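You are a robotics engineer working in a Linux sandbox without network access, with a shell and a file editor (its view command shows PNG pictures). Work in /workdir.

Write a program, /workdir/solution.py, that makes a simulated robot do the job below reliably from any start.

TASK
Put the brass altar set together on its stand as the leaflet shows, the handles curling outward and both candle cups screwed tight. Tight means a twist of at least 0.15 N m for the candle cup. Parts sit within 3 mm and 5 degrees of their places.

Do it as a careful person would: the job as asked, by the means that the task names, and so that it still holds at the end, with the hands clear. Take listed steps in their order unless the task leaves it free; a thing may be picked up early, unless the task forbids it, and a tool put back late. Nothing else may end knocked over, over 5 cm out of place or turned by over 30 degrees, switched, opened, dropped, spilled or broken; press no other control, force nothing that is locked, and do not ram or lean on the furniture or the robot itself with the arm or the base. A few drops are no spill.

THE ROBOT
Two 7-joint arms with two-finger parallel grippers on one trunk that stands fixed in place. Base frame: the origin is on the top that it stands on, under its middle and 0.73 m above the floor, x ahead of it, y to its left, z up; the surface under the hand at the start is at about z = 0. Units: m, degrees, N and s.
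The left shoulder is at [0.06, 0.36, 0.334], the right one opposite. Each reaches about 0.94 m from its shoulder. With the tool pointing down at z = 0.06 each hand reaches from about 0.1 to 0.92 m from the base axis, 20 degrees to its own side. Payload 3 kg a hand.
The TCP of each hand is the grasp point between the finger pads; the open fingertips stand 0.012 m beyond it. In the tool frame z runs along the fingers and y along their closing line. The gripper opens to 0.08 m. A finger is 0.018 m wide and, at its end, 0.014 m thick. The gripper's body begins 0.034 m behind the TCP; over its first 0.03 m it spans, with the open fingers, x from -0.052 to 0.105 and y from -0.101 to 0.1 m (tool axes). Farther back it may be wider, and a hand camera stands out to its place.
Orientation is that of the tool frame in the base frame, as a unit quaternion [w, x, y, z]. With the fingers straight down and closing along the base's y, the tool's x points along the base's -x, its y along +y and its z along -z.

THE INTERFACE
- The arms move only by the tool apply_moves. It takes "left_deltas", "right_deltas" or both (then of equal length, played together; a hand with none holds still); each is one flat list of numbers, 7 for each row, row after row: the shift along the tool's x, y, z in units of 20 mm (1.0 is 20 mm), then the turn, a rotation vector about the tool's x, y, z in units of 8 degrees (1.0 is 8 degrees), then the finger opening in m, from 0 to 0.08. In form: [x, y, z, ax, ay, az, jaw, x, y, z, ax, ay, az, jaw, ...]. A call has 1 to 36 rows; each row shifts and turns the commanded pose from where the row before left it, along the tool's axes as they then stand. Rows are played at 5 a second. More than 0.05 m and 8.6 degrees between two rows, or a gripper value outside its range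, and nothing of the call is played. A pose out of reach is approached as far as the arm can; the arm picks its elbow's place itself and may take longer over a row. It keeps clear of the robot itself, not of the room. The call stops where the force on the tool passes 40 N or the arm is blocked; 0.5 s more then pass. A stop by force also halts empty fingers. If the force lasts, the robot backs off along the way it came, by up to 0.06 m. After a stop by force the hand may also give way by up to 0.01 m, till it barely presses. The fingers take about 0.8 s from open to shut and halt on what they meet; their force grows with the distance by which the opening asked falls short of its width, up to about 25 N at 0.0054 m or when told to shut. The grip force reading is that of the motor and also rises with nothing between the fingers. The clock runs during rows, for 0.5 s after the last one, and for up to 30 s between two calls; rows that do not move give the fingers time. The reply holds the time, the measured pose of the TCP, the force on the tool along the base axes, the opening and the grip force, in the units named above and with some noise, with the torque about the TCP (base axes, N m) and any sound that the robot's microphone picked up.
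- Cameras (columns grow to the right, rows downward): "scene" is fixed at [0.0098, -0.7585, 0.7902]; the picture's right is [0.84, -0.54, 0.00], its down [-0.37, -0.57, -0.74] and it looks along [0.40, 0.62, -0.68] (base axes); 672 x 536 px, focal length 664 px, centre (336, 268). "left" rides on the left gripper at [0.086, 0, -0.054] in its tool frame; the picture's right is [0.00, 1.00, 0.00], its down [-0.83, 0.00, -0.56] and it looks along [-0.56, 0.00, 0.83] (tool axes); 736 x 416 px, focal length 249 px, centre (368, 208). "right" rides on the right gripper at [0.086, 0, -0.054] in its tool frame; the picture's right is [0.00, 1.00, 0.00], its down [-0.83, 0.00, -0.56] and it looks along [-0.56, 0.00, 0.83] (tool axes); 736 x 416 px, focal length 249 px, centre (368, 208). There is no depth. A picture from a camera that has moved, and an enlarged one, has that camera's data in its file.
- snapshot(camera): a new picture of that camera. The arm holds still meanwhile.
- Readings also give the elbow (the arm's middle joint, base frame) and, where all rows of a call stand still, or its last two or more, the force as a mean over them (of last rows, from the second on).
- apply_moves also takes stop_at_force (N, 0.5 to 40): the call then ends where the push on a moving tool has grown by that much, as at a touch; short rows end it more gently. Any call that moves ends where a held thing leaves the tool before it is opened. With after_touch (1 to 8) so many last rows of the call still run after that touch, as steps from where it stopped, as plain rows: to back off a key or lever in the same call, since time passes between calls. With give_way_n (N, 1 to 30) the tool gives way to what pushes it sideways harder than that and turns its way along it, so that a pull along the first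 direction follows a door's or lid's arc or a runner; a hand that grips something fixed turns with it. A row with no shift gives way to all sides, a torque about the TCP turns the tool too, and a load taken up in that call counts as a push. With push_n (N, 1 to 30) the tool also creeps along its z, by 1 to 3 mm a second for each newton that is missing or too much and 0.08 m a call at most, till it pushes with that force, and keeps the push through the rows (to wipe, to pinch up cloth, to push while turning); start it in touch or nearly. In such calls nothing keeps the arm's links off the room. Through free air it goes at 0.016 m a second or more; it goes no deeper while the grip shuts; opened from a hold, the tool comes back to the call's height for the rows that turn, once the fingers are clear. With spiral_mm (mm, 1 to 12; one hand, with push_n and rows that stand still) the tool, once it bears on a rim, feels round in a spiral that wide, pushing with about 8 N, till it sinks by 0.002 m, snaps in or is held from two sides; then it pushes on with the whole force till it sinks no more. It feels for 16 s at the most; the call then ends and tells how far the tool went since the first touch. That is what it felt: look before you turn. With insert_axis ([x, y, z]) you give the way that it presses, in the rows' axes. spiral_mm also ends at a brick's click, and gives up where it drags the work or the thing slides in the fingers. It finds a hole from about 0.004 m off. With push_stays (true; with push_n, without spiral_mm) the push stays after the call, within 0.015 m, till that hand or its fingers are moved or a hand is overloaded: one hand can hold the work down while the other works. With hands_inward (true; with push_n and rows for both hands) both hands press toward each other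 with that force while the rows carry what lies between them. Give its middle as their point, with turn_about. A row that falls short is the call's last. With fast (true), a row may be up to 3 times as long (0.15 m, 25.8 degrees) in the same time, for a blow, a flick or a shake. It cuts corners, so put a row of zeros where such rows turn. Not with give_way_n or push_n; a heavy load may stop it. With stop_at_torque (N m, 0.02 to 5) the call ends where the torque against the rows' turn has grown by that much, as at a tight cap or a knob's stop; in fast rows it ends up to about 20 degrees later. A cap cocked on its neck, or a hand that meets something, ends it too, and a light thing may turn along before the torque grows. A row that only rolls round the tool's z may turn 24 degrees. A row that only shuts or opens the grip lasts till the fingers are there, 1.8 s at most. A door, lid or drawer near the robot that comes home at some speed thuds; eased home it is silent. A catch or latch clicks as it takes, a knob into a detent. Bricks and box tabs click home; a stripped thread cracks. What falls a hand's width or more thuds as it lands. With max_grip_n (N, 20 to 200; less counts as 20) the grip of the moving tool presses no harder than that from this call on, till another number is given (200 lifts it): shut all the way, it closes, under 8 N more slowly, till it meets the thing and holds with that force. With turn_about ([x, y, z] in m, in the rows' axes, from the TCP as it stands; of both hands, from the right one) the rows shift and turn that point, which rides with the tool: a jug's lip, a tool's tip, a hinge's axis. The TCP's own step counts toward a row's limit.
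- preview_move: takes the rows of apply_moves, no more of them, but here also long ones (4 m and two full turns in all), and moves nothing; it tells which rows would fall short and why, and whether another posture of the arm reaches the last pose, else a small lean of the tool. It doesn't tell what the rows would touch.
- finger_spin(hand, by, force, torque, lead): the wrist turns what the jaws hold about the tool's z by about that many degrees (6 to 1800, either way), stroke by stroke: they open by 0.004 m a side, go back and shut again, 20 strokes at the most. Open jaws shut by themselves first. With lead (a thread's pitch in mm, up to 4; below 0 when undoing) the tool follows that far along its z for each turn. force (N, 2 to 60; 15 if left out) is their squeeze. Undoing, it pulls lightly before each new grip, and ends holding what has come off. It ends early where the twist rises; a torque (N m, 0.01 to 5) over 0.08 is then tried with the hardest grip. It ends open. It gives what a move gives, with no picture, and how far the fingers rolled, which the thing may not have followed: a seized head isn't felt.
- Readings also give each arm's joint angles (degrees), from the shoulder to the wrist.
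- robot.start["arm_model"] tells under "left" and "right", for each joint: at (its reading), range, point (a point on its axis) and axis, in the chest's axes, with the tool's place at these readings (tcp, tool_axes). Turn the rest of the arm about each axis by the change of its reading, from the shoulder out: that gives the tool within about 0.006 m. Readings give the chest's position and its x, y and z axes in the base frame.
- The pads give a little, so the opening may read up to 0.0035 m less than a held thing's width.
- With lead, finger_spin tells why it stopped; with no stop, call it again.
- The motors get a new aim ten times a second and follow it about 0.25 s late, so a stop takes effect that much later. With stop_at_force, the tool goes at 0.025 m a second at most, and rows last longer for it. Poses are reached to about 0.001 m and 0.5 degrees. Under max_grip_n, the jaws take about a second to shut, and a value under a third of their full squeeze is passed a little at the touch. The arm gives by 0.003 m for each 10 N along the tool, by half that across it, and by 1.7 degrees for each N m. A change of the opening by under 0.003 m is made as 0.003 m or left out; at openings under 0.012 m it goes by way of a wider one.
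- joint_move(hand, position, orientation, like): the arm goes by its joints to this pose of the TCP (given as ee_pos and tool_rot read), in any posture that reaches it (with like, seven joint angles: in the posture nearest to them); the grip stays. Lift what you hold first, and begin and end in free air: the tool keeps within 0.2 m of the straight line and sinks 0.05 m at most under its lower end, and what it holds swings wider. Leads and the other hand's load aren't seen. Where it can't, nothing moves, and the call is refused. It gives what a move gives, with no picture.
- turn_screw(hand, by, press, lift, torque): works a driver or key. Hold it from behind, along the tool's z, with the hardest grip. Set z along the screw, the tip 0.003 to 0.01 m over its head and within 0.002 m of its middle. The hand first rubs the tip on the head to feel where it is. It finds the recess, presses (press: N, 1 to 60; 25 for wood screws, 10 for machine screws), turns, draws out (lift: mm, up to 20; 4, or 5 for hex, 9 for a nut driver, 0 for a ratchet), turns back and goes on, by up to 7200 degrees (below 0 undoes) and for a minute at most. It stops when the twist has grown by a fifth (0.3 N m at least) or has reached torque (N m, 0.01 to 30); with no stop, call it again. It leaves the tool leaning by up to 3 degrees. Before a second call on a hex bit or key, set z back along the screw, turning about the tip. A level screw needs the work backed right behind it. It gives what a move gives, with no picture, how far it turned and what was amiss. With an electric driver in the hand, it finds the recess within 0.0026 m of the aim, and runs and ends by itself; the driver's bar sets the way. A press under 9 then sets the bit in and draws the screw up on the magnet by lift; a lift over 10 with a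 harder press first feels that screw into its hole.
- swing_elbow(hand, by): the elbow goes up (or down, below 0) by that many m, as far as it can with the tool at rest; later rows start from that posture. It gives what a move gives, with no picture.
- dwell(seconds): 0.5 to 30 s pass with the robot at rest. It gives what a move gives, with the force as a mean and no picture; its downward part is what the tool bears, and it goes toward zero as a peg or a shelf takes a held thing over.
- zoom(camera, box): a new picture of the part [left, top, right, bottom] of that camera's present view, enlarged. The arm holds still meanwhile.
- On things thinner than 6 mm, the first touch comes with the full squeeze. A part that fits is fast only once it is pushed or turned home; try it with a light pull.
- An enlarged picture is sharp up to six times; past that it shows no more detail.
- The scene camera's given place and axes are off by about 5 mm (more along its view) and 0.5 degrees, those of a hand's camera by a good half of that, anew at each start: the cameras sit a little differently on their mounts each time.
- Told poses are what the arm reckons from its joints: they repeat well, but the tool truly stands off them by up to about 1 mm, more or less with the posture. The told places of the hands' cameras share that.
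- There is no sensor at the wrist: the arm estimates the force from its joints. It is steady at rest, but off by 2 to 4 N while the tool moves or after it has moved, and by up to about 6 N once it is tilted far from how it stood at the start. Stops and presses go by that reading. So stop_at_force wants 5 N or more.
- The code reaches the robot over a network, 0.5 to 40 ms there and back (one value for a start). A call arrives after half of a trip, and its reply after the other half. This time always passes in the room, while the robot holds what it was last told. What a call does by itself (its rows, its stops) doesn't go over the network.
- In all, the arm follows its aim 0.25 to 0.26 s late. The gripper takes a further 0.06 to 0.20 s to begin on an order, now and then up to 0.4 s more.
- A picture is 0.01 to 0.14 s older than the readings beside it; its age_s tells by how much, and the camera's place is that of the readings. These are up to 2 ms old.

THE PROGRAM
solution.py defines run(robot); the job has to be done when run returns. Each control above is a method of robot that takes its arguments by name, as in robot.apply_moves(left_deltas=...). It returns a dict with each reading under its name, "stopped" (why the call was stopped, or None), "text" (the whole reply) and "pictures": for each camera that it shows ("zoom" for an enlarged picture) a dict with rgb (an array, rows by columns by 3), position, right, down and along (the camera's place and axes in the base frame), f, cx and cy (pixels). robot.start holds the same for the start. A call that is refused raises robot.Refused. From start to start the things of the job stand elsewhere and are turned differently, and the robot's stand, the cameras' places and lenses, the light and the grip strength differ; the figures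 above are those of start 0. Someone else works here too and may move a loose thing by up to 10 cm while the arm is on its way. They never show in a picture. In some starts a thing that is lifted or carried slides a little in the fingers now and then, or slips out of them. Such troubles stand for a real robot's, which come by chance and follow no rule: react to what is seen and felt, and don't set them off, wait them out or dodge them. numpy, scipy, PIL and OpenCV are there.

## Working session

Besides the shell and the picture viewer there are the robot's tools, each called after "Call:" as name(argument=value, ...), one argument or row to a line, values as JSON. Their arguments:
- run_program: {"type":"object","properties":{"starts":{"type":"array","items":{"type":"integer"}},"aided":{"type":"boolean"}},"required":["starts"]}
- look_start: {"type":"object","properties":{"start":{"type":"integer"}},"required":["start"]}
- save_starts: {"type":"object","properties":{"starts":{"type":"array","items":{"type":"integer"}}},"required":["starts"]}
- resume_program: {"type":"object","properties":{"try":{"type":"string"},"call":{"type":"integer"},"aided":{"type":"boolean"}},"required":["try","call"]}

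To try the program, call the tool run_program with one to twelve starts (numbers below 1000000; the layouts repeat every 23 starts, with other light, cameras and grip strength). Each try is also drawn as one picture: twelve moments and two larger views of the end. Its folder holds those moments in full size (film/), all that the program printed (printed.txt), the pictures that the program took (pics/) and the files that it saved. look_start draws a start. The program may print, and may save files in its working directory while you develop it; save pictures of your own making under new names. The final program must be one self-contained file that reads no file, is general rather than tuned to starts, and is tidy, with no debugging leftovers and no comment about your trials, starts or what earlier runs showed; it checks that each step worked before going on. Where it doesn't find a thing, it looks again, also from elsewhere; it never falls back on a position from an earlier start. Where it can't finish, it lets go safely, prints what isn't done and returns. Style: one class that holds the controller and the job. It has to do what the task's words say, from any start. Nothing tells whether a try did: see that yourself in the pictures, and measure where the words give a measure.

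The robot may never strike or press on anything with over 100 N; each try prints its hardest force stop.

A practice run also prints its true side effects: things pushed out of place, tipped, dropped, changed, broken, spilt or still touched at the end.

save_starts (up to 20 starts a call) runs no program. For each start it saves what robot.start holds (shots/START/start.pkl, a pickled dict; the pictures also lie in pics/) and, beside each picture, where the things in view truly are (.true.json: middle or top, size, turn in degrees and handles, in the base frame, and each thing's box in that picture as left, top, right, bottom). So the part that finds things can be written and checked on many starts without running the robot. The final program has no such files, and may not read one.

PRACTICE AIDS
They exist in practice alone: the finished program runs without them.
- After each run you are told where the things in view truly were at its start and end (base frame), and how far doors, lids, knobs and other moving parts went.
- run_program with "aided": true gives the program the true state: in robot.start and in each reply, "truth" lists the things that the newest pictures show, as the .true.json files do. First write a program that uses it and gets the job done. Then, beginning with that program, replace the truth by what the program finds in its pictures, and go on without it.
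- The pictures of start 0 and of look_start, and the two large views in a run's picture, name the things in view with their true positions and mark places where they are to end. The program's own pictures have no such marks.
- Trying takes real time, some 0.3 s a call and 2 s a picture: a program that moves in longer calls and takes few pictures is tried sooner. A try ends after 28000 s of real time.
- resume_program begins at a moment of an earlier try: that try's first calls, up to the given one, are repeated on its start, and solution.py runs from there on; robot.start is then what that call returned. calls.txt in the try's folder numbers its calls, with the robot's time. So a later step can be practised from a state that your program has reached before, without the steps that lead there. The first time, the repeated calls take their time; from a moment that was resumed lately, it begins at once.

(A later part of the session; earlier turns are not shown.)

```bash
cd /workdir && cat src/30_arm.py src/40_see.py
```

```text
class AltarSet:
    """The controller of the two arms and the job that they do."""

    def __init__(self, robot):
        self.robot = robot
        self.state = robot.start
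        self.jaw = {hand: OPEN for hand in HANDS}
        self.offsets = {hand: [] for hand in HANDS}
        self.mount = {hand: MOUNT.copy() for hand in HANDS}
        self.load = {hand: None for hand in HANDS}
        self.rng = np.random.default_rng(0)
        self.things, self.lost, self.failures, self.alarms = [], [], [], []
        self.bumps = 0
        self.board = self.leaflet = self.stand = None
        self.working = None
        self.arms = {}
        for hand in HANDS:
            model = robot.start["arm_model"][hand]
            chest = np.array(robot.start["chest position"])
            tool = shift(chest + model["tcp"])
            tool[:3, :3] = Rotation.from_matrix(np.transpose(model["tool_axes"])).as_matrix()
            self.arms[hand] = dict(at=np.array(model["at"]), limits=np.array(model["range"]).T, tool=tool,
                                   points=chest + model["point"], axes=unit(model["axis"]))

    def add(self, kind, pose):
        """Notes a thing. While a hand holds it, its grip is its pose in that hand's tool frame; once it sits on
        the stand, its side is 1 for the left, -1 for the right or 0."""
        thing = dict(kind=kind, pose=pose, hand=None, grip=None, side=None, holder=None, doubtful=False)
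        self.things.append(thing)
        if kind in HOLDERS and lean(pose) < 15 and pose[2, 3] < 2 * BOARD:
            thing["holder"] = self.add(HOLDERS[kind], pose)
        return thing

    def forget(self, thing):
        self.things = self.others(thing, thing["holder"])

    def others(self, *things):
        return [other for other in self.things if not any(other is thing for thing in things)]

    @staticmethod
    def middle(thing):
        return carry(thing["pose"], SOLIDS[thing["kind"]]["middle"][None])[0]

    # ------------------------------------------------------------ kinematics

    def forward(self, hand, joints):
        """Tool poses, joint points and joint axes for a stack of postures."""
        arm = self.arms[hand]
        angles = np.radians(np.atleast_2d(joints) - arm["at"])
        pose = np.tile(np.eye(4), (len(angles), 1, 1))
        link = pose.copy()
        points, axes = np.zeros((2, len(angles), 7, 3))
        for i, (point, axis) in enumerate(zip(arm["points"], arm["axes"])):
            points[:, i] = pose[:, :3, :3] @ point + pose[:, :3, 3]
            axes[:, i] = pose[:, :3, :3] @ axis
            cross = np.cross(np.eye(3), axis)
            angle = angles[:, i, None, None]
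            link[:, :3, :3] = np.eye(3) + np.sin(angle) * cross + (1 - np.cos(angle)) * (cross @ cross)
            link[:, :3, 3] = point - link[:, :3, :3] @ point
            pose = pose @ link
        return pose @ arm["tool"], points, axes

    def solve(self, hand, goals, joints, relax=0.0, rounds=30, swing=0.0):
        """Postures near the given ones that reach the goals, and which of them do.

        Relaxing draws the joints away from their limits and the elbow toward a swing.
        """
        low, high = self.arms[hand]["limits"]
        joints = np.array(joints, float)
        for i in range(rounds + 1):
            tool, points, axes = self.forward(hand, joints)
            spin = Rotation.from_matrix(goals[:, :3, :3] @ np.swapaxes(tool[:, :3, :3], 1, 2)).as_rotvec()
            error = np.c_[goals[:, :3, 3] - tool[:, :3, 3], 0.3 * spin]
            if i == rounds:
                return joints, np.linalg.norm(error, axis=1) < 5e-4
            across = np.concatenate([np.cross(axes, tool[:, None, :3, 3] - points), 0.3 * axes], 2)
            jacobian = np.swapaxes(across, 1, 2)
            wish = np.zeros_like(joints)
            if relax and i < rounds - 6:
                wish = np.clip(low + 30 - joints, 0, 30) - np.clip(joints - high + 30, 0, 30)
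                wish[:, 2] -= 0.25 * (joints[:, 2] - swing)
                wish[:, 4] -= 0.1 * (joints[:, 4] + swing)
                wish = np.radians(relax * wish)
            rest = error - (jacobian @ wish[..., None])[..., 0]
            step = wish + (across @ np.linalg.solve(jacobian @ across + 2e-4 * np.eye(6), rest[..., None]))[..., 0]
            step /= np.maximum(1, np.abs(step).max(1, keepdims=True) / 0.45)
            joints = np.clip(joints + np.degrees(step), low + 2, high - 2)

    def strain(self, hand, joints):
        """How awkward postures are: near a limit, folded, stretched or with the elbow far to the side."""
        low, high = self.arms[hand]["limits"]
        room = np.minimum(joints - low, high - joints)
        cost = (np.clip(1 - room / 25, 0, 1) ** 2).sum(-1) * 3 + np.clip((45 - joints[..., 3]) / 20, 0, 5) ** 2
        cost += (joints[..., 2] / 100) ** 2 + (joints[..., 4] / 150) ** 2
        return np.where(room.min(-1) < 5, np.inf, cost)

    def postures(self, hand, goals):
        """Several postures for each goal, with the number of the goal that each belongs to."""
        arm = self.arms[hand]
        low, high = arm["limits"]
        offset = goals[:, :3, 3] - 0.2 * goals[:, :3, 2] - arm["points"][0]
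        bearing = np.degrees(np.arctan2(offset[:, 1], offset[:, 0])) * arm["axes"][0, 2]
        seeds = np.array([(0, 0, 0, 135, 0, 45, 0), (45, 10, -45, 135, 60, 60, 0), (-45, 10, 45, 135, -60, 60, 0),
                          (45, 10, -45, 135, -60, 60, 0), (-45, 10, 45, 135, 60, 60, 0),
                          (50, 45, -60, 110, 50, 60, 0), (-50, 45, 60, 110, -50, 60, 0)], float)
        swing = np.tile((0, 0, 0, 0, 0, -60, 60), len(goals))
        index = np.repeat(np.arange(len(goals)), len(seeds))
        joints = np.tile(seeds, (len(goals), 1))
        joints[:, 0] += bearing[index]
        for _ in range(2):
            tool, _, axes = self.forward(hand, joints)
            rest = np.swapaxes(tool[:, :3, :3], 1, 2) @ goals[index, :3, :3]
            roll = np.degrees(np.arctan2(rest[:, 1, 0] - rest[:, 0, 1], rest[:, 0, 0] + rest[:, 1, 1]))
            start = (low[6] + high[6]) / 2 - 180
            joints[:, 6] = (joints[:, 6] + roll * np.sign((axes[:, 6] * tool[:, :3, 2]).sum(1)) - start) % 360 + start
            joints, reached = self.solve(hand, goals[index], joints, relax=0.5, rounds=16, swing=swing)
        keep = reached & np.isfinite(self.strain(hand, joints))
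        return index[keep], joints[keep]

    # ------------------------------------------------------------ clearance

    def arm_balls(self, hand, joints):
        """Centres and radii of balls that fill the arm from the shoulder to the wrist, and the tool poses."""
        tool, points, axes = self.forward(hand, joints)
        shoulder, upper, elbow, wrist = (points[:, i] for i in (1, 2, 3, 5))
        forearm = axes[:, 4] * ((wrist - elbow) * axes[:, 4]).sum(1, keepdims=True)
        balls = [(shoulder + t * (upper - shoulder), 0.07) for t in (0, 0.3, 0.6, 0.85)]
        balls += [(elbow + s * axes[:, 3], 0.065) for s in (-0.055, 0.055)]
        balls += [(wrist - t * forearm, 0.062) for t in (0.8, 0.6)]
        balls += [(wrist - 0.35 * forearm + s * axes[:, 5], 0.045) for s in (-0.06, 0.06)]
        balls += [(wrist + s * axes[:, 5], 0.06) for s in (-0.075, 0, 0.075)]
        return np.stack([b[0] for b in balls], 1), np.array([b[1] for b in balls]), tool

    def gaps(self, centres, radii, without=()):
        """The least gap, up to 0.04, between each set of balls and the table with the things on it."""
        flat = centres.reshape(-1, 3)
        sizes = np.broadcast_to(radii, centres.shape[:-1]).ravel()
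        gap = np.minimum(flat[:, 2] - sizes, 0.04)
        low, high = flat.min(0) - sizes.max() - 0.04, flat.max(0) + sizes.max() + 0.04
        for thing in self.others(*without):
            pose, solid = thing["pose"], SOLIDS[thing["kind"]]
            middle, extent = self.middle(thing), np.abs(pose[:3, :3]) @ solid["half"]
            if thing["hand"] or (middle - extent > high).any() or (middle + extent < low).any():
                continue
            local = (flat - pose[:3, 3]) @ pose[:3, :3]
            near = np.flatnonzero((np.abs(local - solid["middle"]) - solid["half"]).max(1) - sizes < gap)
            if len(near):
                gap[near] = np.minimum(gap[near], outside(thing["kind"], local[near]) - sizes[near])
        return gap.reshape(centres.shape[:-1]).min(-1)

    def link_gaps(self, hand, joints, alone=False):
        """The least gap between the arm and the room, itself, both columns and, unless alone, the other arm."""
        centres, radii, tool = self.arm_balls(hand, joints)
        gap = self.gaps(centres[:, 2:], radii[2:])
        own = hand_balls(OPEN)
        own = own[(own[:, 3] > 0.015) | (np.arange(len(own)) % 7 == 0)]
        ends = np.concatenate([centres[:, 8:], carry(tool, own[:, :3])], 1)
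        end_radii = np.r_[radii[8:], own[:, 3]]
        other = HANDS[hand == "left"]
        mine, my_radii = np.concatenate([centres[:, 4:8], ends], 1), np.r_[radii[4:8], end_radii]
        for arm, balls, sizes, shoulder in ((hand, ends, end_radii, 0.1), (other, mine, my_radii, 0.15)):
            offset = balls - self.arms[arm]["points"][1]
            gap = np.minimum(gap, (np.linalg.norm(offset, axis=-1) - sizes).min(1) - shoulder)
            offset[..., 2] = np.maximum(offset[..., 2], 0)
            gap = np.minimum(gap, (np.linalg.norm(offset, axis=-1) - sizes).min(1) - 0.098)
        upper = np.linalg.norm(ends[:, 5:, None] - centres[:, None, 1:4], axis=-1).min(2) - end_radii[5:] - 0.065
        gap = np.minimum(gap, upper.min(1))
        if alone:
            return gap
        theirs, their_radii, their_tool = self.arm_balls(other, self.joints(other))
        theirs = np.r_[theirs[0], carry(their_tool[0], np.array([(0, 0, -0.05), (0, 0, -0.17)]))]
        their_radii = np.r_[their_radii, 0.125, 0.1] + 0.015
        between = np.linalg.norm(mine[:, :, None] - theirs, axis=-1) - their_radii - my_radii[:, None]
        return np.minimum(gap, between.min((1, 2)))

    def free_gaps(self, hand, joints):
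        """The least gap of the whole arm, the hand and what it holds."""
        balls = hand_balls(self.jaw[hand])
        if self.load[hand] is not None:
            skin = carry(self.load[hand]["grip"], SOLIDS[self.load[hand]["kind"]]["skin"])
            balls = np.r_[balls, np.c_[skin, np.zeros(len(skin))]]
        tool = self.forward(hand, joints)[0]
        return np.minimum(self.gaps(carry(tool, balls[:, :3]), balls[:, 3]), self.link_gaps(hand, joints))

    # ------------------------------------------------------------ moving

    def call(self, control, **arguments):
        reply = getattr(self.robot, control)(**arguments)
        if "left_ee_pos" in reply:
            self.state = reply
        return reply

    def joints(self, hand):
        return np.array(self.state[hand + "_joint angles"])

    def width(self, hand):
        return self.state[hand + "_grip_width"]

    def force(self, hand):
        return np.array(self.state[hand + "_force"])

    def tool(self, hand):
        pose = shift(self.state[hand + "_ee_pos"])
        pose[:3, :3] = Rotation.from_quat(np.roll(self.state[hand + "_tool_rot"], -1)).as_matrix()
        return pose

    def play(self, hand, rows, **options):
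        """Plays rows of (shift, rotation vector in radians) in the tool's axes; tells why they stopped."""
        for first in range(0, len(rows), 36):
            flat = [float(v) for row in rows[first:first + 36]
                    for v in (*(row[:3] / 0.02), *(np.degrees(row[3:]) / 8), self.jaw[hand])]
            stopped = self.call("apply_moves", **{hand + "_deltas": flat}, **options)["stopped"]
            if stopped:
                return stopped
        return None

    def slide(self, hand, goal, stride=0.02, start=None, rest=0, **options):
        """Moves the tool along a straight line."""
        move = inverse(self.tool(hand) if start is None else start) @ goal
        spin = Rotation.from_matrix(move[:3, :3]).as_rotvec()
        count = int(max(np.linalg.norm(move[:3, 3]) / stride, np.linalg.norm(spin) / 0.11)) + 1
        rows = [np.r_[Rotation.from_rotvec(-spin * i / count).apply(move[:3, 3]), spin] / count for i in range(count)]
        return self.play(hand, rows + [np.zeros(6)] * rest, **options)

    def set_jaw(self, hand, opening, **options):
        self.jaw[hand] = float(np.clip(opening, 0, OPEN))
        self.play(hand, [np.zeros(6)], **options)
        return self.width(hand)

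    def route(self, hand, goal):
        """Postures that lead from the present one to the goal with nothing in the way, or None."""
        start = self.joints(hand)
        ends = self.free_gaps(hand, np.array([start, goal]))

        def clear(*stations):
            path = np.concatenate([np.linspace(a, b, int(np.abs(b - a).max() / 2.5) + 2)
                                   for a, b in zip(stations, stations[1:])])
            need = np.full(len(path), 0.025)
            for end, gap in zip((start, goal), ends):
                need = np.minimum(need, min(gap, 0.025) - 0.003 + 0.0012 * np.abs(path - end).max(1))
            return all((self.free_gaps(hand, path[i::4]) >= need[i::4]).all() for i in range(min(4, len(path))))

        if clear(start, goal):
            return [goal]
        low, high = self.arms[hand]["limits"]
        pair = np.array([start, goal])
        for rise in (0.05, 0.1, 0.17, 0.25):
            above, reached = self.solve(hand, shift(0, 0, rise) @ self.forward(hand, pair)[0], pair, relax=0.2)
            for stations in ([above[0]], [above[1]], list(above)):
                if reached.all() and clear(start, *stations, goal):
                    return stations + [goal]
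        for attempt in range(120):
            via = np.where(self.rng.random(7) < 0.5, pair.mean(0), pair[self.rng.integers(2)])
            via = np.clip(via + self.rng.normal(0, 10 + attempt / 4, 7) - (0, 15, 0, 15, 0, 0, 0), low + 8, high - 8)
            if self.free_gaps(hand, via)[0] > 0.03 and clear(start, via, goal):
                return [via, goal]
        return None

    def travel(self, hand, goal):
        """Takes the arm to a posture through free air; tells whether it got there."""
        stations = self.route(hand, goal)
        if stations is None:
            return False
        for station in stations:
            start = self.joints(hand)
            count = int((np.abs(station - start) / (35, 30, 35, 30, 45, 45, 90)).max()) + 1
            for joints in np.linspace(start, station, count + 1)[1:]:
                pose = self.forward(hand, joints)[0][0]
                try:
                    reply = self.call("joint_move", hand=hand, position=pose[:3, 3].tolist(),
                                      orientation=np.roll(Rotation.from_matrix(pose[:3, :3]).as_quat(), 1).tolist(),
                                      like=joints.tolist())
                except self.robot.Refused as refusal:
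                    self.note("travel refused:", refusal)
                    return False
                if reply["stopped"]:
                    self.note("travel stopped:", reply["stopped"])
                    self.bumps += "left the tool" not in reply["stopped"]
                    return False
        return True

    def reach(self, hand, goals, costs=None, margin=0.02):
        """Goes to the easiest of some tool poses in free air; gives its number or None."""
        goals = np.array(goals)
        index, joints = self.postures(hand, goals)
        if not len(index):
            return None
        cost = self.strain(hand, joints) + np.abs(joints - self.joints(hand)).sum(1) / 300
        cost += 0 if costs is None else np.asarray(costs)[index]
        cost[self.free_gaps(hand, joints) < margin] = np.inf
        for i in np.argsort(cost)[:4]:
            if np.isfinite(cost[i]) and self.travel(hand, joints[i]):
                return index[i]
        return None

    def work_with(self, hand):
        """Parks the other arm; tells whether it is out of the way."""
        other = HANDS[hand == "left"]
        side = 1 if other == "left" else -1
        rests = [shift(0.27, side * 0.62, height) @ turn(Z, side * 50) @ DOWN for height in (0.5, 0.56)]
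        if min(apart(self.tool(other), rest)[0] for rest in rests) > 0.02 and self.reach(other, rests, (0, 1)) is None:
            return False
        self.working = hand
        return True

    # ------------------------------------------------------------ seeing

    def view_of(self, hand, picture):
        """A picture with its camera's pose, its colour measures and the balls of the robot that may hide things."""
        told = shift(picture["position"])
        told[:3, :3] = Rotation.from_matrix(np.c_[picture["right"], picture["down"], picture["along"]]).as_matrix()
        tool = told @ inverse(MOUNT)
        self.offsets[hand].append(tool[:3, 3] - self.state[hand + "_ee_pos"])
        tool[:3, 3] -= np.median(self.offsets[hand], 0)
        rgb = cv2.GaussianBlur(picture["rgb"].astype(np.float32), (0, 0), 0.7)
        logs = np.log(rgb + 6)
        balls = []
        for arm in HANDS:
            own = hand_balls(self.width(arm))
            centres, radii, _ = self.arm_balls(arm, self.joints(arm))
            own[:, :3] = carry(self.tool(arm), own[:, :3])
            balls += [own[:FINGER_BALLS]] if arm == hand else [own]
            balls += [np.c_[centres[0], radii + 0.015][:8 if arm == hand else None]]
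        return dict(hand=hand, tool=tool, pose=tool @ self.mount[hand], f=picture["f"], balls=np.concatenate(balls),
                    centre=np.array([picture["cx"], picture["cy"]]) - 0.5, rgb=rgb, yellow=logs[..., 1] - logs[..., 2],
                    red=0.6 * (logs[..., 0] - logs[..., 1]), gold=(rgb[..., 1] - rgb[..., 2]) / 75)

    @staticmethod
    def project(view, points):
        """The pixels and the depths of points."""
        local = (points - view["pose"][:3, 3]) @ view["pose"][:3, :3]
        depth = np.maximum(local[..., 2], 0.01)
        return np.clip(view["f"] * local[..., :2] / depth[..., None] + view["centre"], -2e4, 2e4), depth

    @staticmethod
    def sample(image, pixels, outside=0.0):
        pixels = pixels.astype(np.float32)
        return cv2.remap(image, pixels[..., 0], pixels[..., 1], cv2.INTER_LINEAR, borderValue=(outside,) * 3)

    def paint(self, view, kind, pose, mask=None):
        """Adds a part's silhouette to a mask."""
        mask = np.zeros(view["red"].shape, np.uint8) if mask is None else mask
        for piece in SHAPES[kind]:
            pixels, depth = self.project(view, carry(pose, piece))
            if depth.min() > 0.01:
                cv2.fillConvexPoly(mask, cv2.convexHull(np.round(pixels * 8).astype(np.int32)), 255, shift=3)
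        return mask

    def cover(self, view, others, depth):
        """The mask of what a view can't tell about a part at some depth: other parts, and the robot in front."""
        mask = np.zeros(view["red"].shape, np.uint8)
        for other in others:
            if other["kind"] not in SCENERY and not other["doubtful"]:
                self.paint(view, other["kind"], view["tool"] @ other["grip"] if other["hand"] else other["pose"], mask)
        mask[max(0, int(self.project(view, carry(view["tool"], BODY_EDGE))[0][0, 1])):] = 255
        pixels, depths = self.project(view, view["balls"][:, :3])
        for pixel, distance, radius in zip(pixels, depths, view["balls"][:, 3]):
            if radius + 0.01 < distance < depth + radius + 0.02:
                size = view["f"] * (radius + 0.0015) / distance
                cv2.circle(mask, np.round(pixel).astype(int).tolist(), int(size), 255, -1)
        return mask

    def prepare(self, views, thing):
        """Views with what hides a thing in them; for a held thing they stand in the tool frame."""
        prepared = []
        for view in views:
            frame = inverse(view["tool"]) if thing["hand"] else np.eye(4)
            place = view["tool"][:3, 3] if thing["hand"] else self.middle(thing)
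            others = [other for other in self.others(thing) if not thing["hand"] or other["kind"] not in WOODEN]
            hidden = self.cover(view, others, self.project(view, place)[1])
            prepared.append(dict(view, hidden=hidden, pose=frame @ view["pose"]))
        return prepared

    def outline(self, view, kind, pose):
        """Points of a part (in its own frame) on its visible outline, and the outline's normals in the picture."""
        points, normals = [], []
        spacing = max(2.5, 0.0008 * view["f"] / self.project(view, pose[:3, 3])[1])
        for piece in SHAPES[kind]:
            pixels = self.project(view, carry(pose, piece))[0]
            hull = cv2.convexHull(pixels.astype(np.float32), returnPoints=False)[:, 0]
            after = np.roll(hull, -1)
            edges = pixels[after] - pixels[hull]
            lengths = np.linalg.norm(edges, axis=1) + 1e-9
            ends = np.cumsum(lengths)
            marks = np.arange(spacing / 2, min(ends[-1], 6000), spacing)
            i = np.searchsorted(ends, marks)
            rest = ((ends[i] - marks) / lengths[i])[:, None]
            points.append(piece[hull[i]] * rest + piece[after[i]] * (1 - rest))
            normals.append(edges[i, ::-1] * (1, -1) / lengths[i, None])
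        points, normals = np.concatenate(points), np.concatenate(normals)
        if not len(points):
            return points, normals
        across = self.project(view, carry(pose, points))[0][:, None] + normals[:, None] * np.array([[-3], [2], [4]])
        keep = self.sample(view["hidden"], across, 255).max(1) < 64
        keep &= self.sample(self.paint(view, kind, pose), across[:, 1:]).max(1) < 128
        return points[keep], normals[keep]

    def edges(self, view, kind, pixels, normals, reach):
        """How far along each normal the part's colour ends, in pixels, and how clear that edge is (0 to 1)."""
        stride = max(1.0, reach / 8)
        marks = np.arange(-11, 12) * stride
        tint = self.sample(view[{"candle": "red", "stand": "gold"}.get(kind, "yellow")],
                           pixels[:, None] + normals[:, None] * marks[:, None], np.nan)
        tint = np.clip(tint, 0.15, 0.75)
        drop = np.nan_to_num(ndimage.correlate1d(tint, np.array([1, 1, 1, 0, -1, -1, -1]) / 3, axis=1)[:, 3:-3])
        marks = marks[3:-3]
        best = (drop * np.exp(-0.5 * (marks / (1.5 * reach)) ** 2)).argmax(1)
        clear = np.clip(drop[np.arange(len(best)), best] / 0.12 - 0.6, 0, 1)
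        offsets = marks[best]
        if stride == 1:
            near = offsets[:, None] + np.arange(-3.5, 4, 0.5)
            colours = self.sample(view["rgb"], pixels[:, None] + normals[:, None] * near[..., None])
            change = colours[:, :-2] - colours[:, 2:]
            change = np.maximum((change * (colours[:, 1] - colours[:, -2])[:, None]).sum(2), 0)
            weights = np.maximum(change - 0.5 * change.max(1, keepdims=True), 0) + 1e-9
            offsets = (weights * near[:, 1:-1]).sum(1) / weights.sum(1)
        return offsets, clear

    def residuals(self, view, kind, pose, pivot, width):
        """For each outline point: how it answers to a step of the part and of the camera, its distance from the
        edge that is found within some width, how clear that edge is, and how exact it can be."""
        points, normals = self.outline(view, kind, pose)
        if len(points) < 3:
            return np.zeros((0, 15))
        points = carry(pose, points)
        pixels, depth = self.project(view, points)
        pixel_size = depth / view["f"]
        offsets, clear = self.edges(view, kind, pixels, normals, max(3, width / pixel_size.mean()))
        local = np.c_[normals, -(normals * (pixels - view["centre"])).sum(1) / view["f"]]
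        push = local @ view["pose"][:3, :3].T
        return np.c_[push, np.cross(points - pivot, push), -local, np.cross(local, carry(inverse(view["pose"]), points)),
                     offsets * pixel_size, clear, np.maximum(0.0002, 0.6 * pixel_size)]

    def fit(self, kind, pose, views, doubt, pivot=None, reach=0.005, calibrate=False):
        """Moves a part till its outline lies on the edges in prepared views.

        The doubt is the spread of its pose along (m) and about (degrees) the axes, about a pivot. Each of several
        views may stand a little off its told place. The result has the pose, the match (the share of the outline
        that lies on an edge), the count of outline points and, when calibrating, the step of the camera's mount.
        """
        views = [dict(view) for view in views]
        pivot = carry(pose, SOLIDS[kind]["middle"][None])[0] if pivot is None else np.array(pivot, float)
        prior = np.diag(np.r_[doubt[:3], np.radians(doubt[3:]), [0.004] * 3 + [0.01] * 3 if calibrate else [1e-7] * 6,
                              [3e-4 if len(views) > 1 else 1e-7] * (3 * len(views))] ** -2.0)
        total = np.zeros(len(prior))
        for width in (*np.geomspace(reach, 0.0008, 6), 0.0008):
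            found = [self.residuals(view, kind, pose, pivot, width) for view in views]
            owners = np.repeat(np.eye(len(views)), [len(part) for part in found], 0)
            found = np.concatenate(found)
            if len(found) < 10:
                return dict(pose=pose, match=0.0, count=0, mount=np.eye(4))
            rows = np.c_[found[:, :12], -(owners[:, :, None] * found[:, None, :3]).reshape(len(found), -1)]
            errors, clear, scales = found[:, 12:].T
            step = np.zeros(len(prior))
            for slack in (1.0, 0.5, 0.3, 0.25, 0.25):
                misses = (errors - rows @ step) / np.maximum(scales, slack * width)
                weights = clear / (1 + misses ** 2) ** 2 / (4 * scales + width / 2) ** 2
                step = np.linalg.solve(prior + rows.T @ (rows * weights[:, None]),
                                       rows.T @ (weights * errors) - prior @ total)
            total += step
            pose = about(pivot, nudge(step)) @ pose
            pivot = pivot + step[:3]
            for view, offset in zip(views, step[12:].reshape(-1, 3)):
                view["pose"] = shift(offset) @ view["pose"] @ nudge(step[6:12])
        good = (clear > 0.3) & (np.abs(errors - rows @ step) < 0.0002 + 1.5 * scales)
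        return dict(pose=pose, match=good.mean(), count=len(good), mount=nudge(total[6:12]))

    def photo(self, hand, points=None, margin=0.015):
        """A view from the hand's camera, enlarged to take in some points with a margin around them."""
        full = self.robot.start["pictures"][hand]
        size = np.array(full["rgb"].shape[1::-1])
        zoom = 1.0
        if points is not None:
            pixels, depth = self.project(dict(pose=self.tool(hand) @ self.mount[hand], f=full["f"], centre=size / 2),
                                         np.array(points))
            border = full["f"] * margin / depth[:, None]
            low, high = np.clip((pixels - border).min(0), 0, size), np.clip((pixels + border).max(0), 0, size)
            zoom = min(5.5, (size / (high - low + 1)).min())
        if zoom < 1.1:
            return self.view_of(hand, self.call("snapshot", camera=hand)["pictures"][hand])
        half = size / zoom / 2
        middle = np.clip((low + high) / 2, half, size - half)
        box = np.r_[middle - half, middle + half].round().astype(int).tolist()
        return self.view_of(hand, self.call("zoom", camera=hand, box=box)["pictures"]["zoom"])

    @staticmethod
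    def aim(point, bearing, dip, distance, roll=0):
        """The tool pose that makes its camera look at a point along a bearing, dipping below the level."""
        camera = shift(point) @ turn(Z, bearing + 90) @ turn(X, 90 + dip) @ shift(0, 0, -distance) @ turn(Z, roll)
        return camera @ inverse(MOUNT)
```

```bash
cd /workdir && cat src/50_find.py; cat dev/common.py dev/full.py tools/sumup.sh
```

```text
    # ------------------------------------------------------------ finding things

    @staticmethod
    def grid(centre, half, step):
        """Points of a level grid about a centre; its rows run along y and its columns along x."""
        xs, ys = (step * np.arange(-round(h / step), round(h / step) + 1) for h in half)
        return centre + np.stack(np.broadcast_arrays(xs[None], ys[:, None], 0.0), -1)

    def flatten(self, view, image, grid, hidden):
        """An image laid onto a grid, and where on the grid it is not hidden."""
        pixels = self.project(view, grid)[0]
        return self.sample(image, pixels), self.sample(hidden, pixels, 255) < 64

    def find_board(self, views):
        """The pose of the felt board, whose origin is the stand's usual place on it, or None."""
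        grid = self.grid((0.4, 0, BOARD), (0.35, 0.8), 0.002)
        votes = np.zeros((2, *grid.shape[:2]))
        for view in views:
            felt, seen = self.flatten(view, (view["red"] < -0.08).astype(np.float32), grid, self.cover(view, [], 1.0))
            votes += felt * seen, seen
        felt = ndimage.binary_opening(votes[0] > 0.5 * votes[1] + 0.01, iterations=2)
        labels, count = ndimage.label(felt)
        if not count:
            return None
        points = grid[labels == 1 + np.bincount(labels[felt] - 1).argmax()][:, :2]
        centre, size, angle = cv2.minAreaRect(points.astype(np.float32))
        if np.abs(np.sort(size) - (0.309, 0.86)).max() > 0.025:
            return None
        return shift(*centre, BOARD) @ turn(Z, (angle + 45) % 90 - 45) @ shift(-0.0345, 0, 0)

    def find_leaflet(self, views):
        """The pose of the leaflet that leans behind the board, from the bright edges of its face."""
        usual = self.board @ shift(0.305, 0, -BOARD)
        face = self.grid((0.15, 0, 0), (0.08, 0.36), 0.002)
        steps = np.zeros(len(face))
        for view in views:
            light, seen = self.flatten(view, np.log(view["rgb"][..., 2] + 20), carry(usual @ FACE, face),
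                                       self.cover(view, [], 1.0))
            step = ndimage.correlate1d(np.where(seen, light, np.nan), [-1, -1, -1, 0, 1, 1, 1], axis=0)
            steps += np.nan_to_num(step).sum(1)
        width = round(0.42 / 0.002)
        offset = face[(steps[:-width] - steps[width:]).argmax(), 0, 1] + 0.21
        return usual @ shift(0, offset, 0)

    @staticmethod
    def colour(view, kind):
        """How much each pixel looks like a part of this kind, from 0 to 1."""
        if kind == "candle":
            return np.clip((view["red"] - 0.33) / 0.15, 0, 1)
        return np.clip((view["yellow"] - 0.002 * np.maximum(view["rgb"][..., 2] - 70, 0) - 0.27) / 0.2, 0, 1)

    @staticmethod
    def hits(view, frame, low, high, rounding=0.001):
        """The mask of the pixels that look at a rectangle with rounded corners in the x-y plane of a frame."""
        camera = inverse(frame) @ view["pose"]
        rows, columns = np.indices(view["red"].shape, np.float32)
        rays = np.dstack([columns - view["centre"][0], rows - view["centre"][1], np.full_like(rows, view["f"])])
        rays = rays @ camera[:3, :3].T
        reach = -camera[2, 3] / (rays[..., 2:] + 1e-9)
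        points = camera[:2, 3] + rays[..., :2] * reach
        beyond = points - np.clip(points, np.add(low, rounding), np.subtract(high, rounding))
        return (np.linalg.norm(beyond, axis=2) < rounding) & (reach[..., 0] > 0)

    def blind(self, view, known):
        """The mask of where a view can't show a loose part: off the table, at known things and behind the robot."""
        mask = self.cover(view, known, 1.0)
        mask[~self.hits(view, self.board @ shift(0, 0, -BOARD), *TABLE, 0.1)] = 255
        mask[self.hits(view, self.leaflet["pose"] @ FACE, (0, -0.21), (0.31, 0.21))] = 255
        return cv2.dilate(mask, np.ones((5, 5), np.uint8))

    def spots(self, views, kinds):
        """Points on the table at which the views agree on the colour of these kinds, the largest patch first."""
        level = self.grid((0.08, 0, 0), (0.31, 0.59), 0.003)
        grid = carry(self.board, np.array([level + z * Z for z in (-0.008, 0.003, 0.015, 0.03, 0.045)]))
        votes = np.zeros((2, *grid.shape[:3]))
        for view in views:
            tint = cv2.dilate(np.max([self.colour(view, kind) for kind in kinds], 0), np.ones((3, 3), np.uint8))
            tint, seen = self.flatten(view, tint, grid.reshape(-1, *level.shape[1:]), view["blind"])
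            votes += np.reshape([tint * seen, seen], votes.shape)
        filled = (votes[0] > 0.75 * votes[1]) & (votes[1] > 1.5)
        labels, count = ndimage.label(filled.any(0), np.ones((3, 3)))
        patches = sorted((grid[filled & (labels == i + 1)] for i in range(count)), key=len, reverse=True)
        return [patch.mean(0) for patch in patches if len(patch) > 12]

    def best_views(self, views, point, most=5):
        """The sharpest views of a point that look at it from different sides."""
        rated = []
        for view in views:
            pixels, depth = self.project(view, self.grid(point, (0.02, 0.02), 0.01))
            clear = (self.sample(view["blind"], pixels, 255) < 64).mean()
            if clear > 0.5:
                rated.append((depth.mean() / view["f"] / clear, unit(view["pose"][:3, 3] - point), view))
        chosen = []
        for _, side, view in sorted(rated, key=lambda entry: entry[0]):
            if side[2] > 0.4 and all(side @ other < 0.965 for other, _ in chosen):
                chosen.append((side, view))
        return [view for _, view in chosen[:most]]

    def guesses(self, kind, point, views, reach):
        """For each way to turn a part: how well its silhouette suits the views near a point, and at which pose."""
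        step, solid = 0.0015, SOLIDS[kind]
        half = round((1.3 * np.linalg.norm(solid["half"]) + 0.012) / step)
        span = round(reach / step)
        places = self.grid(np.r_[point[:2], BOARD - 0.001], [span * step] * 2, step)
        barred = np.zeros((3, *places.shape[:2]), bool)
        barred[0] = outside("board", carry(inverse(self.board), places)) > 0.025
        barred[1] = (np.abs(carry(inverse(self.board), places)[..., :2] - (0.04, 0)) < (0.135, 0.405)).all(2)
        barred[2] = kind == "stand" or outside("plinth", carry(inverse(self.stand["pose"]), places)) > 0.01
        levels = {}
        found = []
        for turned in attitudes(kind):
            centred = turned @ shift(-solid["middle"])
            height = round(BOARD - lowest(kind, centred) + (PROFILES[kind][0][1] / 1000 if kind == "stand" else 0), 3)
            centre = np.r_[point[:2], height]
            if height not in levels:
                grid = self.grid(centre, [(half + span) * step] * 2, step)
                flats = [self.flatten(view, self.colour(view, kind), grid, view["blind"]) for view in views]
                levels[height] = [((2 * tint - 1) * seen).astype(np.float32) for tint, seen in flats]
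            scores = np.zeros((3, 2 * span + 1, 2 * span + 1))
            for view, flat in zip(views, levels[height]):
                eye = view["pose"][:3, 3] - centre
                shadow = np.zeros((2 * half + 1,) * 2, np.uint8)
                for piece in SHAPES[kind]:
                    corners = carry(centred, piece[::2] if len(piece) > 8 else piece)
                    cast = eye[:2] + (corners[:, :2] - eye[:2]) * eye[2] / np.maximum(eye[2] - corners[:, 2:], 0.02)
                    cv2.fillConvexPoly(shadow, cv2.convexHull((8 * (cast / step + half)).astype(np.int32)), 1, shift=3)
                fringe = cv2.dilate(shadow, np.ones((5, 5), np.uint8)) - shadow
                score = cv2.matchTemplate(flat, np.float32(shadow - 0.7 * fringe), cv2.TM_CCORR) * unit(eye)[2]
                for i, drop in enumerate((0, BOARD, -PLINTH)):
                    scores[i] += ndimage.shift(score, -eye[1::-1] * drop / eye[2] / step, order=0)
            scores[barred] = -np.inf
            i, row, column = np.unravel_index(scores.argmax(), scores.shape)
            place = centre + (step * (column - span), step * (row - span), (0, -BOARD, PLINTH)[i])
            found.append((scores.max(), kind, shift(place) @ centred))
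        return sorted(found, key=lambda guess: -guess[0])

    def filling(self, kind, pose, views):
        """The areas (m2) of a part's silhouettes: what has its colour, what is in sight, and all of them."""
        areas = np.full(3, 1e-9)
        for view in views:
            inside = self.paint(view, kind, pose) > 0
            seen = inside & (view["blind"] == 0)
            pixel_size = self.project(view, pose[:3, 3])[1] / view["f"]
            areas += np.array([self.colour(view, kind)[seen].sum(), seen.sum(), inside.sum()]) * pixel_size ** 2
        return areas

    def likelihood(self, kind, pose):
        """How well a pose agrees with a part at rest, from 0.5 if it is sunk into the board or the table to 1."""
        points = carry(pose, SOLIDS[kind]["skin"])
        gap = min(points[:, 2].min(), *(outside(thing["kind"], carry(inverse(thing["pose"]), points)).min()
                                        for thing in self.things if thing["kind"] in ("board", "plinth")))
        return np.interp(gap, (-0.005, -0.0025, 0.004, 0.007), (0.5, 1, 1, 0.8))

    def trial(self, kind, pose, views):
        """The fit of a guess, with the share of it that is in sight, how much of that has its colour, and its worth."""
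        prepared = self.prepare(views, dict(kind=kind, pose=pose, hand=None))
        found = self.fit(kind, pose, prepared, (0.004, 0.004, 0.004, 15, 15, 15), reach=0.004)
        found = self.fit(kind, found["pose"], prepared, (0.003, 0.003, 0.003, 10, 10, 10), reach=0.002)
        filled, seen, whole = self.filling(kind, found["pose"], views)
        worth = (2 * filled - seen) * (0.3 + found["match"]) * self.likelihood(kind, found["pose"])
        self.tried.append((-worth, "%s%.0f %.0f/%.2f/%.2f" % (kind, lean(found["pose"]), (2 * filled - seen) * 1e6 / 2.25, found["match"], seen / whole)))
        return dict(found, kind=kind, sight=seen / whole, fill=filled / seen, worth=worth)

    def identify(self, kinds, point, views, reach=0.035, expected=()):
        """The part that best explains what the views show at a point, with the measures of its fit."""
        guesses = [guess for kind in kinds for guess in self.guesses(kind, point, views, reach)[:4]]
        guesses.sort(key=lambda guess: -guess[0])
        self.tried = []
        fits = [self.trial(kind, pose, views) for i, (score, kind, pose) in enumerate(guesses[:7])
                if not i or score > 0.7 * guesses[0][0]]
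        fits += [self.trial(thing["kind"], thing["pose"], views) for thing in expected]
        best = max(fits, key=lambda found: found["worth"])
        if best["match"] < 0.45 < min(best["fill"], best["sight"]):
            fits += [self.trial(kind, pose, views) for score, kind, pose in guesses[7:] if score > 0.6 * guesses[0][0]]
            best = max(fits, key=lambda found: found["worth"])
        if best["match"] < 0.5 < best["fill"] or best["kind"] == "censer" and lean(best["pose"]) > 15:
            middle = SOLIDS[best["kind"]]["middle"]
            fits += [self.trial(best["kind"], best["pose"] @ about(middle, turn(axis, angle)), views)
                     for axis in (X, Y, Z) for angle in (-20, 20)]
        self.tried = [text for _, text in sorted(self.tried)]
        return max(fits, key=lambda found: found["worth"])

    def visit(self, hand, point, bearing, dip, distance):
        """Brings a camera to look at a point about so; tells whether it got there."""
        ways = [(turned, steeper, farther, roll) for turned in (0, 20, -20, 40, -40) for steeper in (0, 12)
                for farther in (0, 0.06) for roll in (0, 180)]
        goals = [self.aim(point, bearing + turned, min(90, dip + steeper), distance + farther, roll)
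                 for turned, steeper, farther, roll in ways]
        return self.work_with(hand) and self.reach(hand, goals, np.abs(ways) @ (0.015, 0.03, 6, 0)) is not None

    def close_views(self, point, size, dips=(88, 52, 52), hands=None, turned=0):
        """Enlarged views of a point from several sides."""
        views = []
        hands = hands or sorted(HANDS, key=lambda hand: np.linalg.norm(self.arms[hand]["points"][0] - point)
                                - 0.35 * (hand == self.working))
        for hand in hands:
            first = heading(point - self.arms[hand]["points"][0]) + turned + self.rng.uniform(-15, 15)
            for bearing in first + np.array([0, 55, -55, 180, 120, -120]):
                if len(views) < len(dips) and self.visit(hand, point, bearing, dips[len(views)], 0.24):
                    views.append(self.photo(hand, [point], size))
        return views

    def find_room(self):
        """Finds the board from high above, and so what stands around it."""
        self.add("mast", np.eye(4))
        unknown = self.add("unknown", shift(0.35, 0, 0.3))
        for hand in HANDS:
            self.slide(hand, shift(0, 0, max(0.02, 0.42 - self.tool(hand)[2, 3])) @ self.tool(hand), stride=0.04)
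        views = []
        for x, dip in ((0.38, 88), (0.3, 70), (0.48, 70)):
            for hand, y in (("left", 0.08), ("left", 0.42), ("right", -0.08), ("right", -0.42)):
                if self.visit(hand, (x, y, 0), 0, dip, 0.46):
                    views.append(self.photo(hand))
            self.board = self.find_board(views)
            if self.board is not None:
                self.add("board", self.board)
                self.add("furniture", self.board)
                self.leaflet = self.add("leaflet", self.find_leaflet(views))
                unknown["pose"] = self.board @ shift(-0.05, 0, 0.15)
                return views
        return None

    def find_stand(self, views):
        """The pose of the stand near the board's middle, or None."""
        point = self.board[:3, 3] + 0.04 * Z
        for view in views:
            view["blind"] = self.blind(view, [])
        views = self.best_views(views, point)
        found = self.identify(["stand"], point, views, reach=0.12) if views else None
        return tidy("stand", found["pose"]) if found and found["fill"] > 0.6 else None

    def calibrate(self, hand):
        """Measures how a camera sits on its hand from views of the stand; gives the wide views taken meanwhile."""
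        wide, close = [], []
        for bearing, dip in ((0, 88), (180, 55), (0, 50), (90, 55), (-90, 55)):
            if self.visit(hand, self.stand["pose"][:3, 3] + 0.04 * Z, bearing, dip, 0.28):
                wide.append(self.photo(hand))
                close.append(self.photo(hand, self.skin(self.stand), 0.03))
        found = self.fit("stand", self.stand["pose"], self.prepare(close, self.stand), (0.01, 0.01, 0.003, 0.3, 0.3, 3),
                         reach=0.006, calibrate=True)
        self.note("calibrated", hand, len(close), "%.2f" % found["match"], found["pose"][:3, 3], found["mount"][:3, 3] * 1000)
        if len(close) < 3 or found["match"] < 0.65:
            return None
        self.mount[hand] = self.mount[hand] @ found["mount"]
        self.move_stand(tidy("stand", found["pose"]) @ inverse(self.stand["pose"]))
        return wide

    def side_views(self, hand, turned=0):
        """Wide views of the table on a hand's side of the stand."""
        side = 1 if hand == "left" else -1
        point = carry(self.board, np.array([(0.08, side * 0.36, 0.02)]))[0]
        return [self.photo(hand) for bearing, dip in ((0, 88), (0, 55), (side * 90, 55), (180, 60))
                if self.visit(hand, point, bearing + turned, dip, 0.32)]

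    def survey(self):
        """Finds the board, the stand and the parts; tells whether the first two were found."""
        views = self.find_room()
        if views is None:
            return False
        for hand in ("right", "left"):
            for attempt in range(3):
                if attempt or self.stand is None:
                    self.relocate_stand(views if not attempt else None)
                wide = self.calibrate(hand) if self.stand else None
                if wide:
                    break
            else:
                return False
            views += wide + self.side_views(hand)
        self.things = [thing for thing in self.things if thing["kind"] != "unknown"]
        self.take_stock(views)
        return True

    def move_stand(self, move):
        """Moves the stand and all that sits on it in the robot's picture of the room."""
        for thing in (self.stand, self.stand["holder"], *(thing for thing in self.things if thing["side"] is not None)):
            thing["pose"] = move @ thing["pose"]

    def relocate_stand(self, views=None):
        """Finds the stand, from new views unless some are given."""
        point = self.board[:3, 3] + 0.04 * Z
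        views = views or [self.photo(self.working) for bearing, dip in ((0, 88), (0, 60), (180, 65))
                          if self.visit(self.working, point, bearing + self.rng.uniform(-30, 30), dip, 0.4)]
        pose = self.find_stand(views)
        if pose is not None and self.stand is None:
            self.stand = self.add("stand", pose)
        elif pose is not None:
            self.move_stand(pose @ inverse(self.stand["pose"]))

    def missing(self):
        return [kind for kind, count in PARTS.items() if sum(thing["kind"] == kind for thing in self.things) < count]

    def take_stock(self, views):
        """Notes the missing parts that wide views show, and looks more closely at those that aren't clear."""
        for view in views:
            view.update(pose=view["tool"] @ self.mount[view["hand"]])
            view.update(blind=self.blind(view, self.things))
        for family in (["candle"], [kind for kind in PARTS if kind != "candle"]):
            kinds = [kind for kind in family if kind in self.missing()]
            done = []
            while kinds and len(done) < 14:
                points = [point for point in self.spots(views, kinds) if self.best_views(views, point)
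                          and all(np.linalg.norm(point - other) > 0.02 for other in done)]
                if not points:
                    break
                done.append(points[0])
                chosen = self.best_views(views, points[0])
                found = self.identify(kinds, points[0], chosen)
                self.note("spot", points[0].round(3), found["kind"], "%.2f %.2f" % (found["match"], found["fill"]), len(chosen), *self.tried[:3])
                thing = self.add(found["kind"], tidy(found["kind"], found["pose"]))
                thing["doubtful"] = found["match"] < 0.45 or found["sight"] < 0.55 or len(chosen) < 3
                for view in views:
                    view["blind"] |= cv2.dilate(self.paint(view, thing["kind"], thing["pose"]), np.ones((5, 5), np.uint8))
        self.settle_doubts()
        for kind, count in PARTS.items():
            if sum(thing["kind"] == kind for thing in self.things) > count:
                for thing in self.loose(kind):
                    self.inspect(thing)

    def settle_doubts(self):
        for thing in self.loose(*PARTS):
            if thing["doubtful"]:
                self.inspect(thing)

    def loose(self, *kinds):
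        return [thing for thing in self.things if thing["kind"] in kinds and thing["side"] is None and not thing["hand"]]

    def search(self):
        """Looks over the table for the parts that are missing, again and from elsewhere if need be."""
        for turned in (0, 45, -45):
            views = []
            for hand in sorted(HANDS, key=lambda hand: hand != self.working):
                if self.missing():
                    views += [self.photo(hand) for bearing, dip in ((0, 88), (0, 60), (180, 60))
                              if self.visit(hand, self.board[:3, 3] + 0.05 * X, bearing + turned, dip, 0.38)]
                    views += self.side_views(hand, turned)
                    self.audit(views)
                    self.settle_doubts()
                    self.take_stock(views)
        self.lost = self.missing()

    def audit(self, views):
        """Casts doubt, once for each place, on loose parts that views don't show there; tells whether any are in doubt."""
        fixed = [thing for thing in self.things if thing["kind"] in WOODEN or thing["side"] is not None or thing["hand"]]
        views = [dict(view, blind=self.blind(view, fixed)) for view in views]
        for thing in self.loose(*PARTS):
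            point = self.middle(thing)
            filled, seen, _ = self.filling(thing["kind"], thing["pose"], self.best_views(views, point, 3))
            if seen > 2e-4 and filled < 0.25 * seen and all(np.linalg.norm(point - old) > 0.01 for old in self.alarms):
                self.note("gone", thing["kind"], point, filled / seen)
                self.alarms.append(point)
                thing["doubtful"] = True
        return any(thing["doubtful"] for thing in self.things)

    def inspect(self, thing):
        """Looks closely at a loose part and notes it anew; gives it, or None where no part is seen there."""
        thing["doubtful"] = True
        kinds = [kind for kind, count in PARTS.items() if (kind == "candle") == (thing["kind"] == "candle")
                 and sum(other["kind"] == kind and other["side"] is not None for other in self.things) < count]
        point, views, found = self.middle(thing), [], dict(match=0, count=0, fill=0, sight=0)
        for turned in (0, 90, -90):
            size = 0.1 if turned or thing["kind"] == "censer" else 0.07
            views = views[-3:] + self.close_views(point, size, turned=turned)
            for view in views:
                view["blind"] = self.blind(view, self.others(thing, thing["holder"]))
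            if len(views) > 1:
                found = self.identify(kinds, point, views, expected=[thing])
                self.note("inspect", thing["kind"], point.round(3), len(views), found["kind"], "%.2f %.2f" % (found["match"], found["fill"]), found["pose"][:3, 3], "lean %.1f" % lean(found["pose"]), *self.tried[:3])
                if found["match"] > 0.5 and found["sight"] > 0.4 or found["fill"] < 0.4 or found["sight"] < 0.15:
                    break
                point = self.middle(found)
        self.forget(thing)
        outlined = found["match"] > 0.65 and found["count"] > 40
        if found["match"] < 0.3 or found["fill"] < 0.6 or found["sight"] < 0.3 and not outlined:
            return None
        return self.add(found["kind"], tidy(found["kind"], found["pose"]))

import pickle, time, builtins
_out=open('out.txt','w')
def P(*a,**k): builtins.print(*a,**k,file=_out,flush=True)
np.set_printoptions(precision=3,suppress=True,linewidth=200)
def dirn(az,el):
    a,e=np.radians([az,el]); return np.array([np.cos(a)*np.cos(e),np.sin(a)*np.cos(e),-np.sin(e)])
class Dev(AltarSet):
    def __init__(s,robot):
        s.snaps=[]; s.log=[]; s.tag=''; s.truth=robot.start.get('truth'); s.t0=time.time()
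        pics=robot.start.setdefault('pictures',{})
        for h in HANDS:
            if h not in pics: pics[h]=robot.snapshot(camera=h)['pictures'][h]
        super().__init__(robot)
    def note(s,*a): s.tag=' '.join(map(str,a[:2]))[:20]; P('[%.0f %.0f]'%(s.state['time'],time.time()-s.t0),*a)
    def call(s,control,**k):
        s.snaps.append((s.state['time'],pickle.dumps({a:v for a,v in vars(s).items() if a not in('robot','state','log','snaps','t0','truth','arms','survey','loose')})))
        r=super().call(control,**k)
        if r.get('truth'):
            s.truth=r['truth']
        if r.get('pictures'):
            for c,p in r['pictures'].items():
                s.log.append(dict(pic=dict(p,rgb=cv2.imencode('.jpg',p['rgb'],[1,95,cv2.IMWRITE_JPEG_SAMPLING_FACTOR,cv2.IMWRITE_JPEG_SAMPLING_FACTOR_444])[1]),cam=k.get('camera'),tag='%.0f %s'%(s.state['time'],s.tag),truth=r.get('truth'),read={a:v for a,v in s.state.items() if a not in('pictures','truth','text')}))
        return r
    def show(s,h,tag=''):
        r=s.state; T=s.tool(h)
        s.note(tag,h,T[:3,3],'F',r[h+'_force'],'w',r[h+'_grip_width'],'q',s.joints(h).round(0).astype(int),(r['stopped'] or '')[:90])
    def true(s,name,side=0):
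        c=[t for t in s.truth if name in t['name']]
        c.sort(key=lambda t:-side*t['centre'][1]); return c[0]
    def zoomat(s,h,Pt,size,tag=''):
        s.tag=tag
        d=carry(inverse(s.tool(h)@MOUNT),np.array([Pt]))[0]
        u=368+248.8*d[0]/d[2]; v=208+248.8*d[1]/d[2]; hh=min(248.8*size/d[2]/2,208); w=hh*736/416
        u=np.clip(u,w,736-w); v=np.clip(v,hh,416-hh)
        return s.call('zoom',camera=h,box=[int(u-w),int(v-hh),int(u+w),int(v+hh)])['pictures']['zoom']
    def snap(s,h,tag=''):
        s.tag=tag; return s.call('snapshot',camera=h)['pictures'][h]
    def aimed(s,Pt,az,el,dist,roll=0):
        d=dirn(az,el); r=dirn(az+90,0); C=shift(np.array(Pt)-d*dist); C[:3,:3]=np.c_[r,np.cross(d,r),d]
        return C@turn(Z,roll)@inverse(MOUNT)
    def restore(s,n,start=None):
        import glob
        S=pickle.load(open(glob.glob('/workdir/runs/%03d_'%n+('*' if start is None else 'start%d'%start))[0]+'/snaps.pkl','rb'))
        t,d=[x for x in S if x[0]<=s.state['time']+.02][-1]
        vars(s).update(pickle.loads(d)); s.note('restored',t)
    def shot_truth(s,n):
        import json
        s.truth=[t for c in('scene','left','right') for t in json.load(open(f'/workdir/shots/{n%23}/pics/000_{c}.true.json'))['things'] if 'size' in t]
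    def true_room(s):
        seen=set()
        for t in s.truth:
            k=kindof(t); key=(t['name'],tuple(t.get('centre',())))
            if key in seen: continue
            seen.add(key)
            if 'leaflet' in t['name']: s.leaflet=s.add('leaflet',shift(t['centre'][0],t['centre'][1],0)@turn(Z,t['yaw']+90))
            if not k: continue
            th=s.add(k,tpose(t))
            if k=='stand':
                s.stand=th; s.board=th['pose'].copy()
                for o in('board','furniture'): s.add(o,s.board)
        s.add('mast',np.eye(4))
    def of(s,kind,side=0):
        return max((t for t in s.things if t['kind']==kind),key=lambda t:side*t['pose'][1,3])
def kindof(t): return {k:k for k in('stand','censer','lid','stem','pan','cup','candle','handle')}.get(t['name'].split()[-1])
def tpose(t):
    k=kindof(t); c=np.array(t['centre'])
    H=dict(censer=.103,lid=.055,stem=.066,pan=.018,cup=.036,candle=.075,handle=.07,stand=.146)[k]
    if k=='stand': return shift(c[0],c[1],.012)
    if k=='censer': R=turn(Z,t['yaw']+90) if t['tilt']<10 else turn(Y,t['tilt'])
    elif k=='handle': return shift(c)@turn(Z,t['yaw']-90)@shift(0,-.007,-.035)
    else: R=turn(Z,t['yaw'])@turn(Y,t['tilt'])
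    return shift(c)@R@shift(0,0,-H/2)
def run(robot):
    b=Dev(robot)
    try: job(b)
    finally:
        pickle.dump(b.log,open('log.pkl','wb'))
        b.call('dwell',seconds=.5); pickle.dump(b.snaps,open('snaps.pkl','wb'))
def job(b):
    b.run()
    if b.truth:
        b.visit('left',b.stand['pose'][:3,3]+.1*Z,0,50,.35); b.photo('left')
        P('TRUTH',[(t['name'].split()[-1],t['centre'],t['tilt']) for t in b.truth if kindof(t)])
        b.work_with('right')
#!/bin/bash
# RUN : short summary of each start
for d in /workdir/runs/$(printf %03d $1)_start*; do
 echo "== $(basename $d): $(tail -1 $d/printed.txt | cut -c1-120) | lost $(grep -c LOST $d/out.txt) spiral $(grep -c spiral $d/out.txt) askew $(grep -c 'askew' $d/out.txt) gone $(grep -c '] gone' $d/out.txt) wrongw $(grep -c 'wrong width' $d/out.txt) stopped $(grep -c 'travel stopped' $d/out.txt) refused $(grep -c 'refused' $d/out.txt) lowered $(grep -c lowered $d/out.txt) seatNone $(grep -c 'seat [a-z]* None' $d/out.txt) notthere $(grep -c 'not there' $d/out.txt)"
done
```

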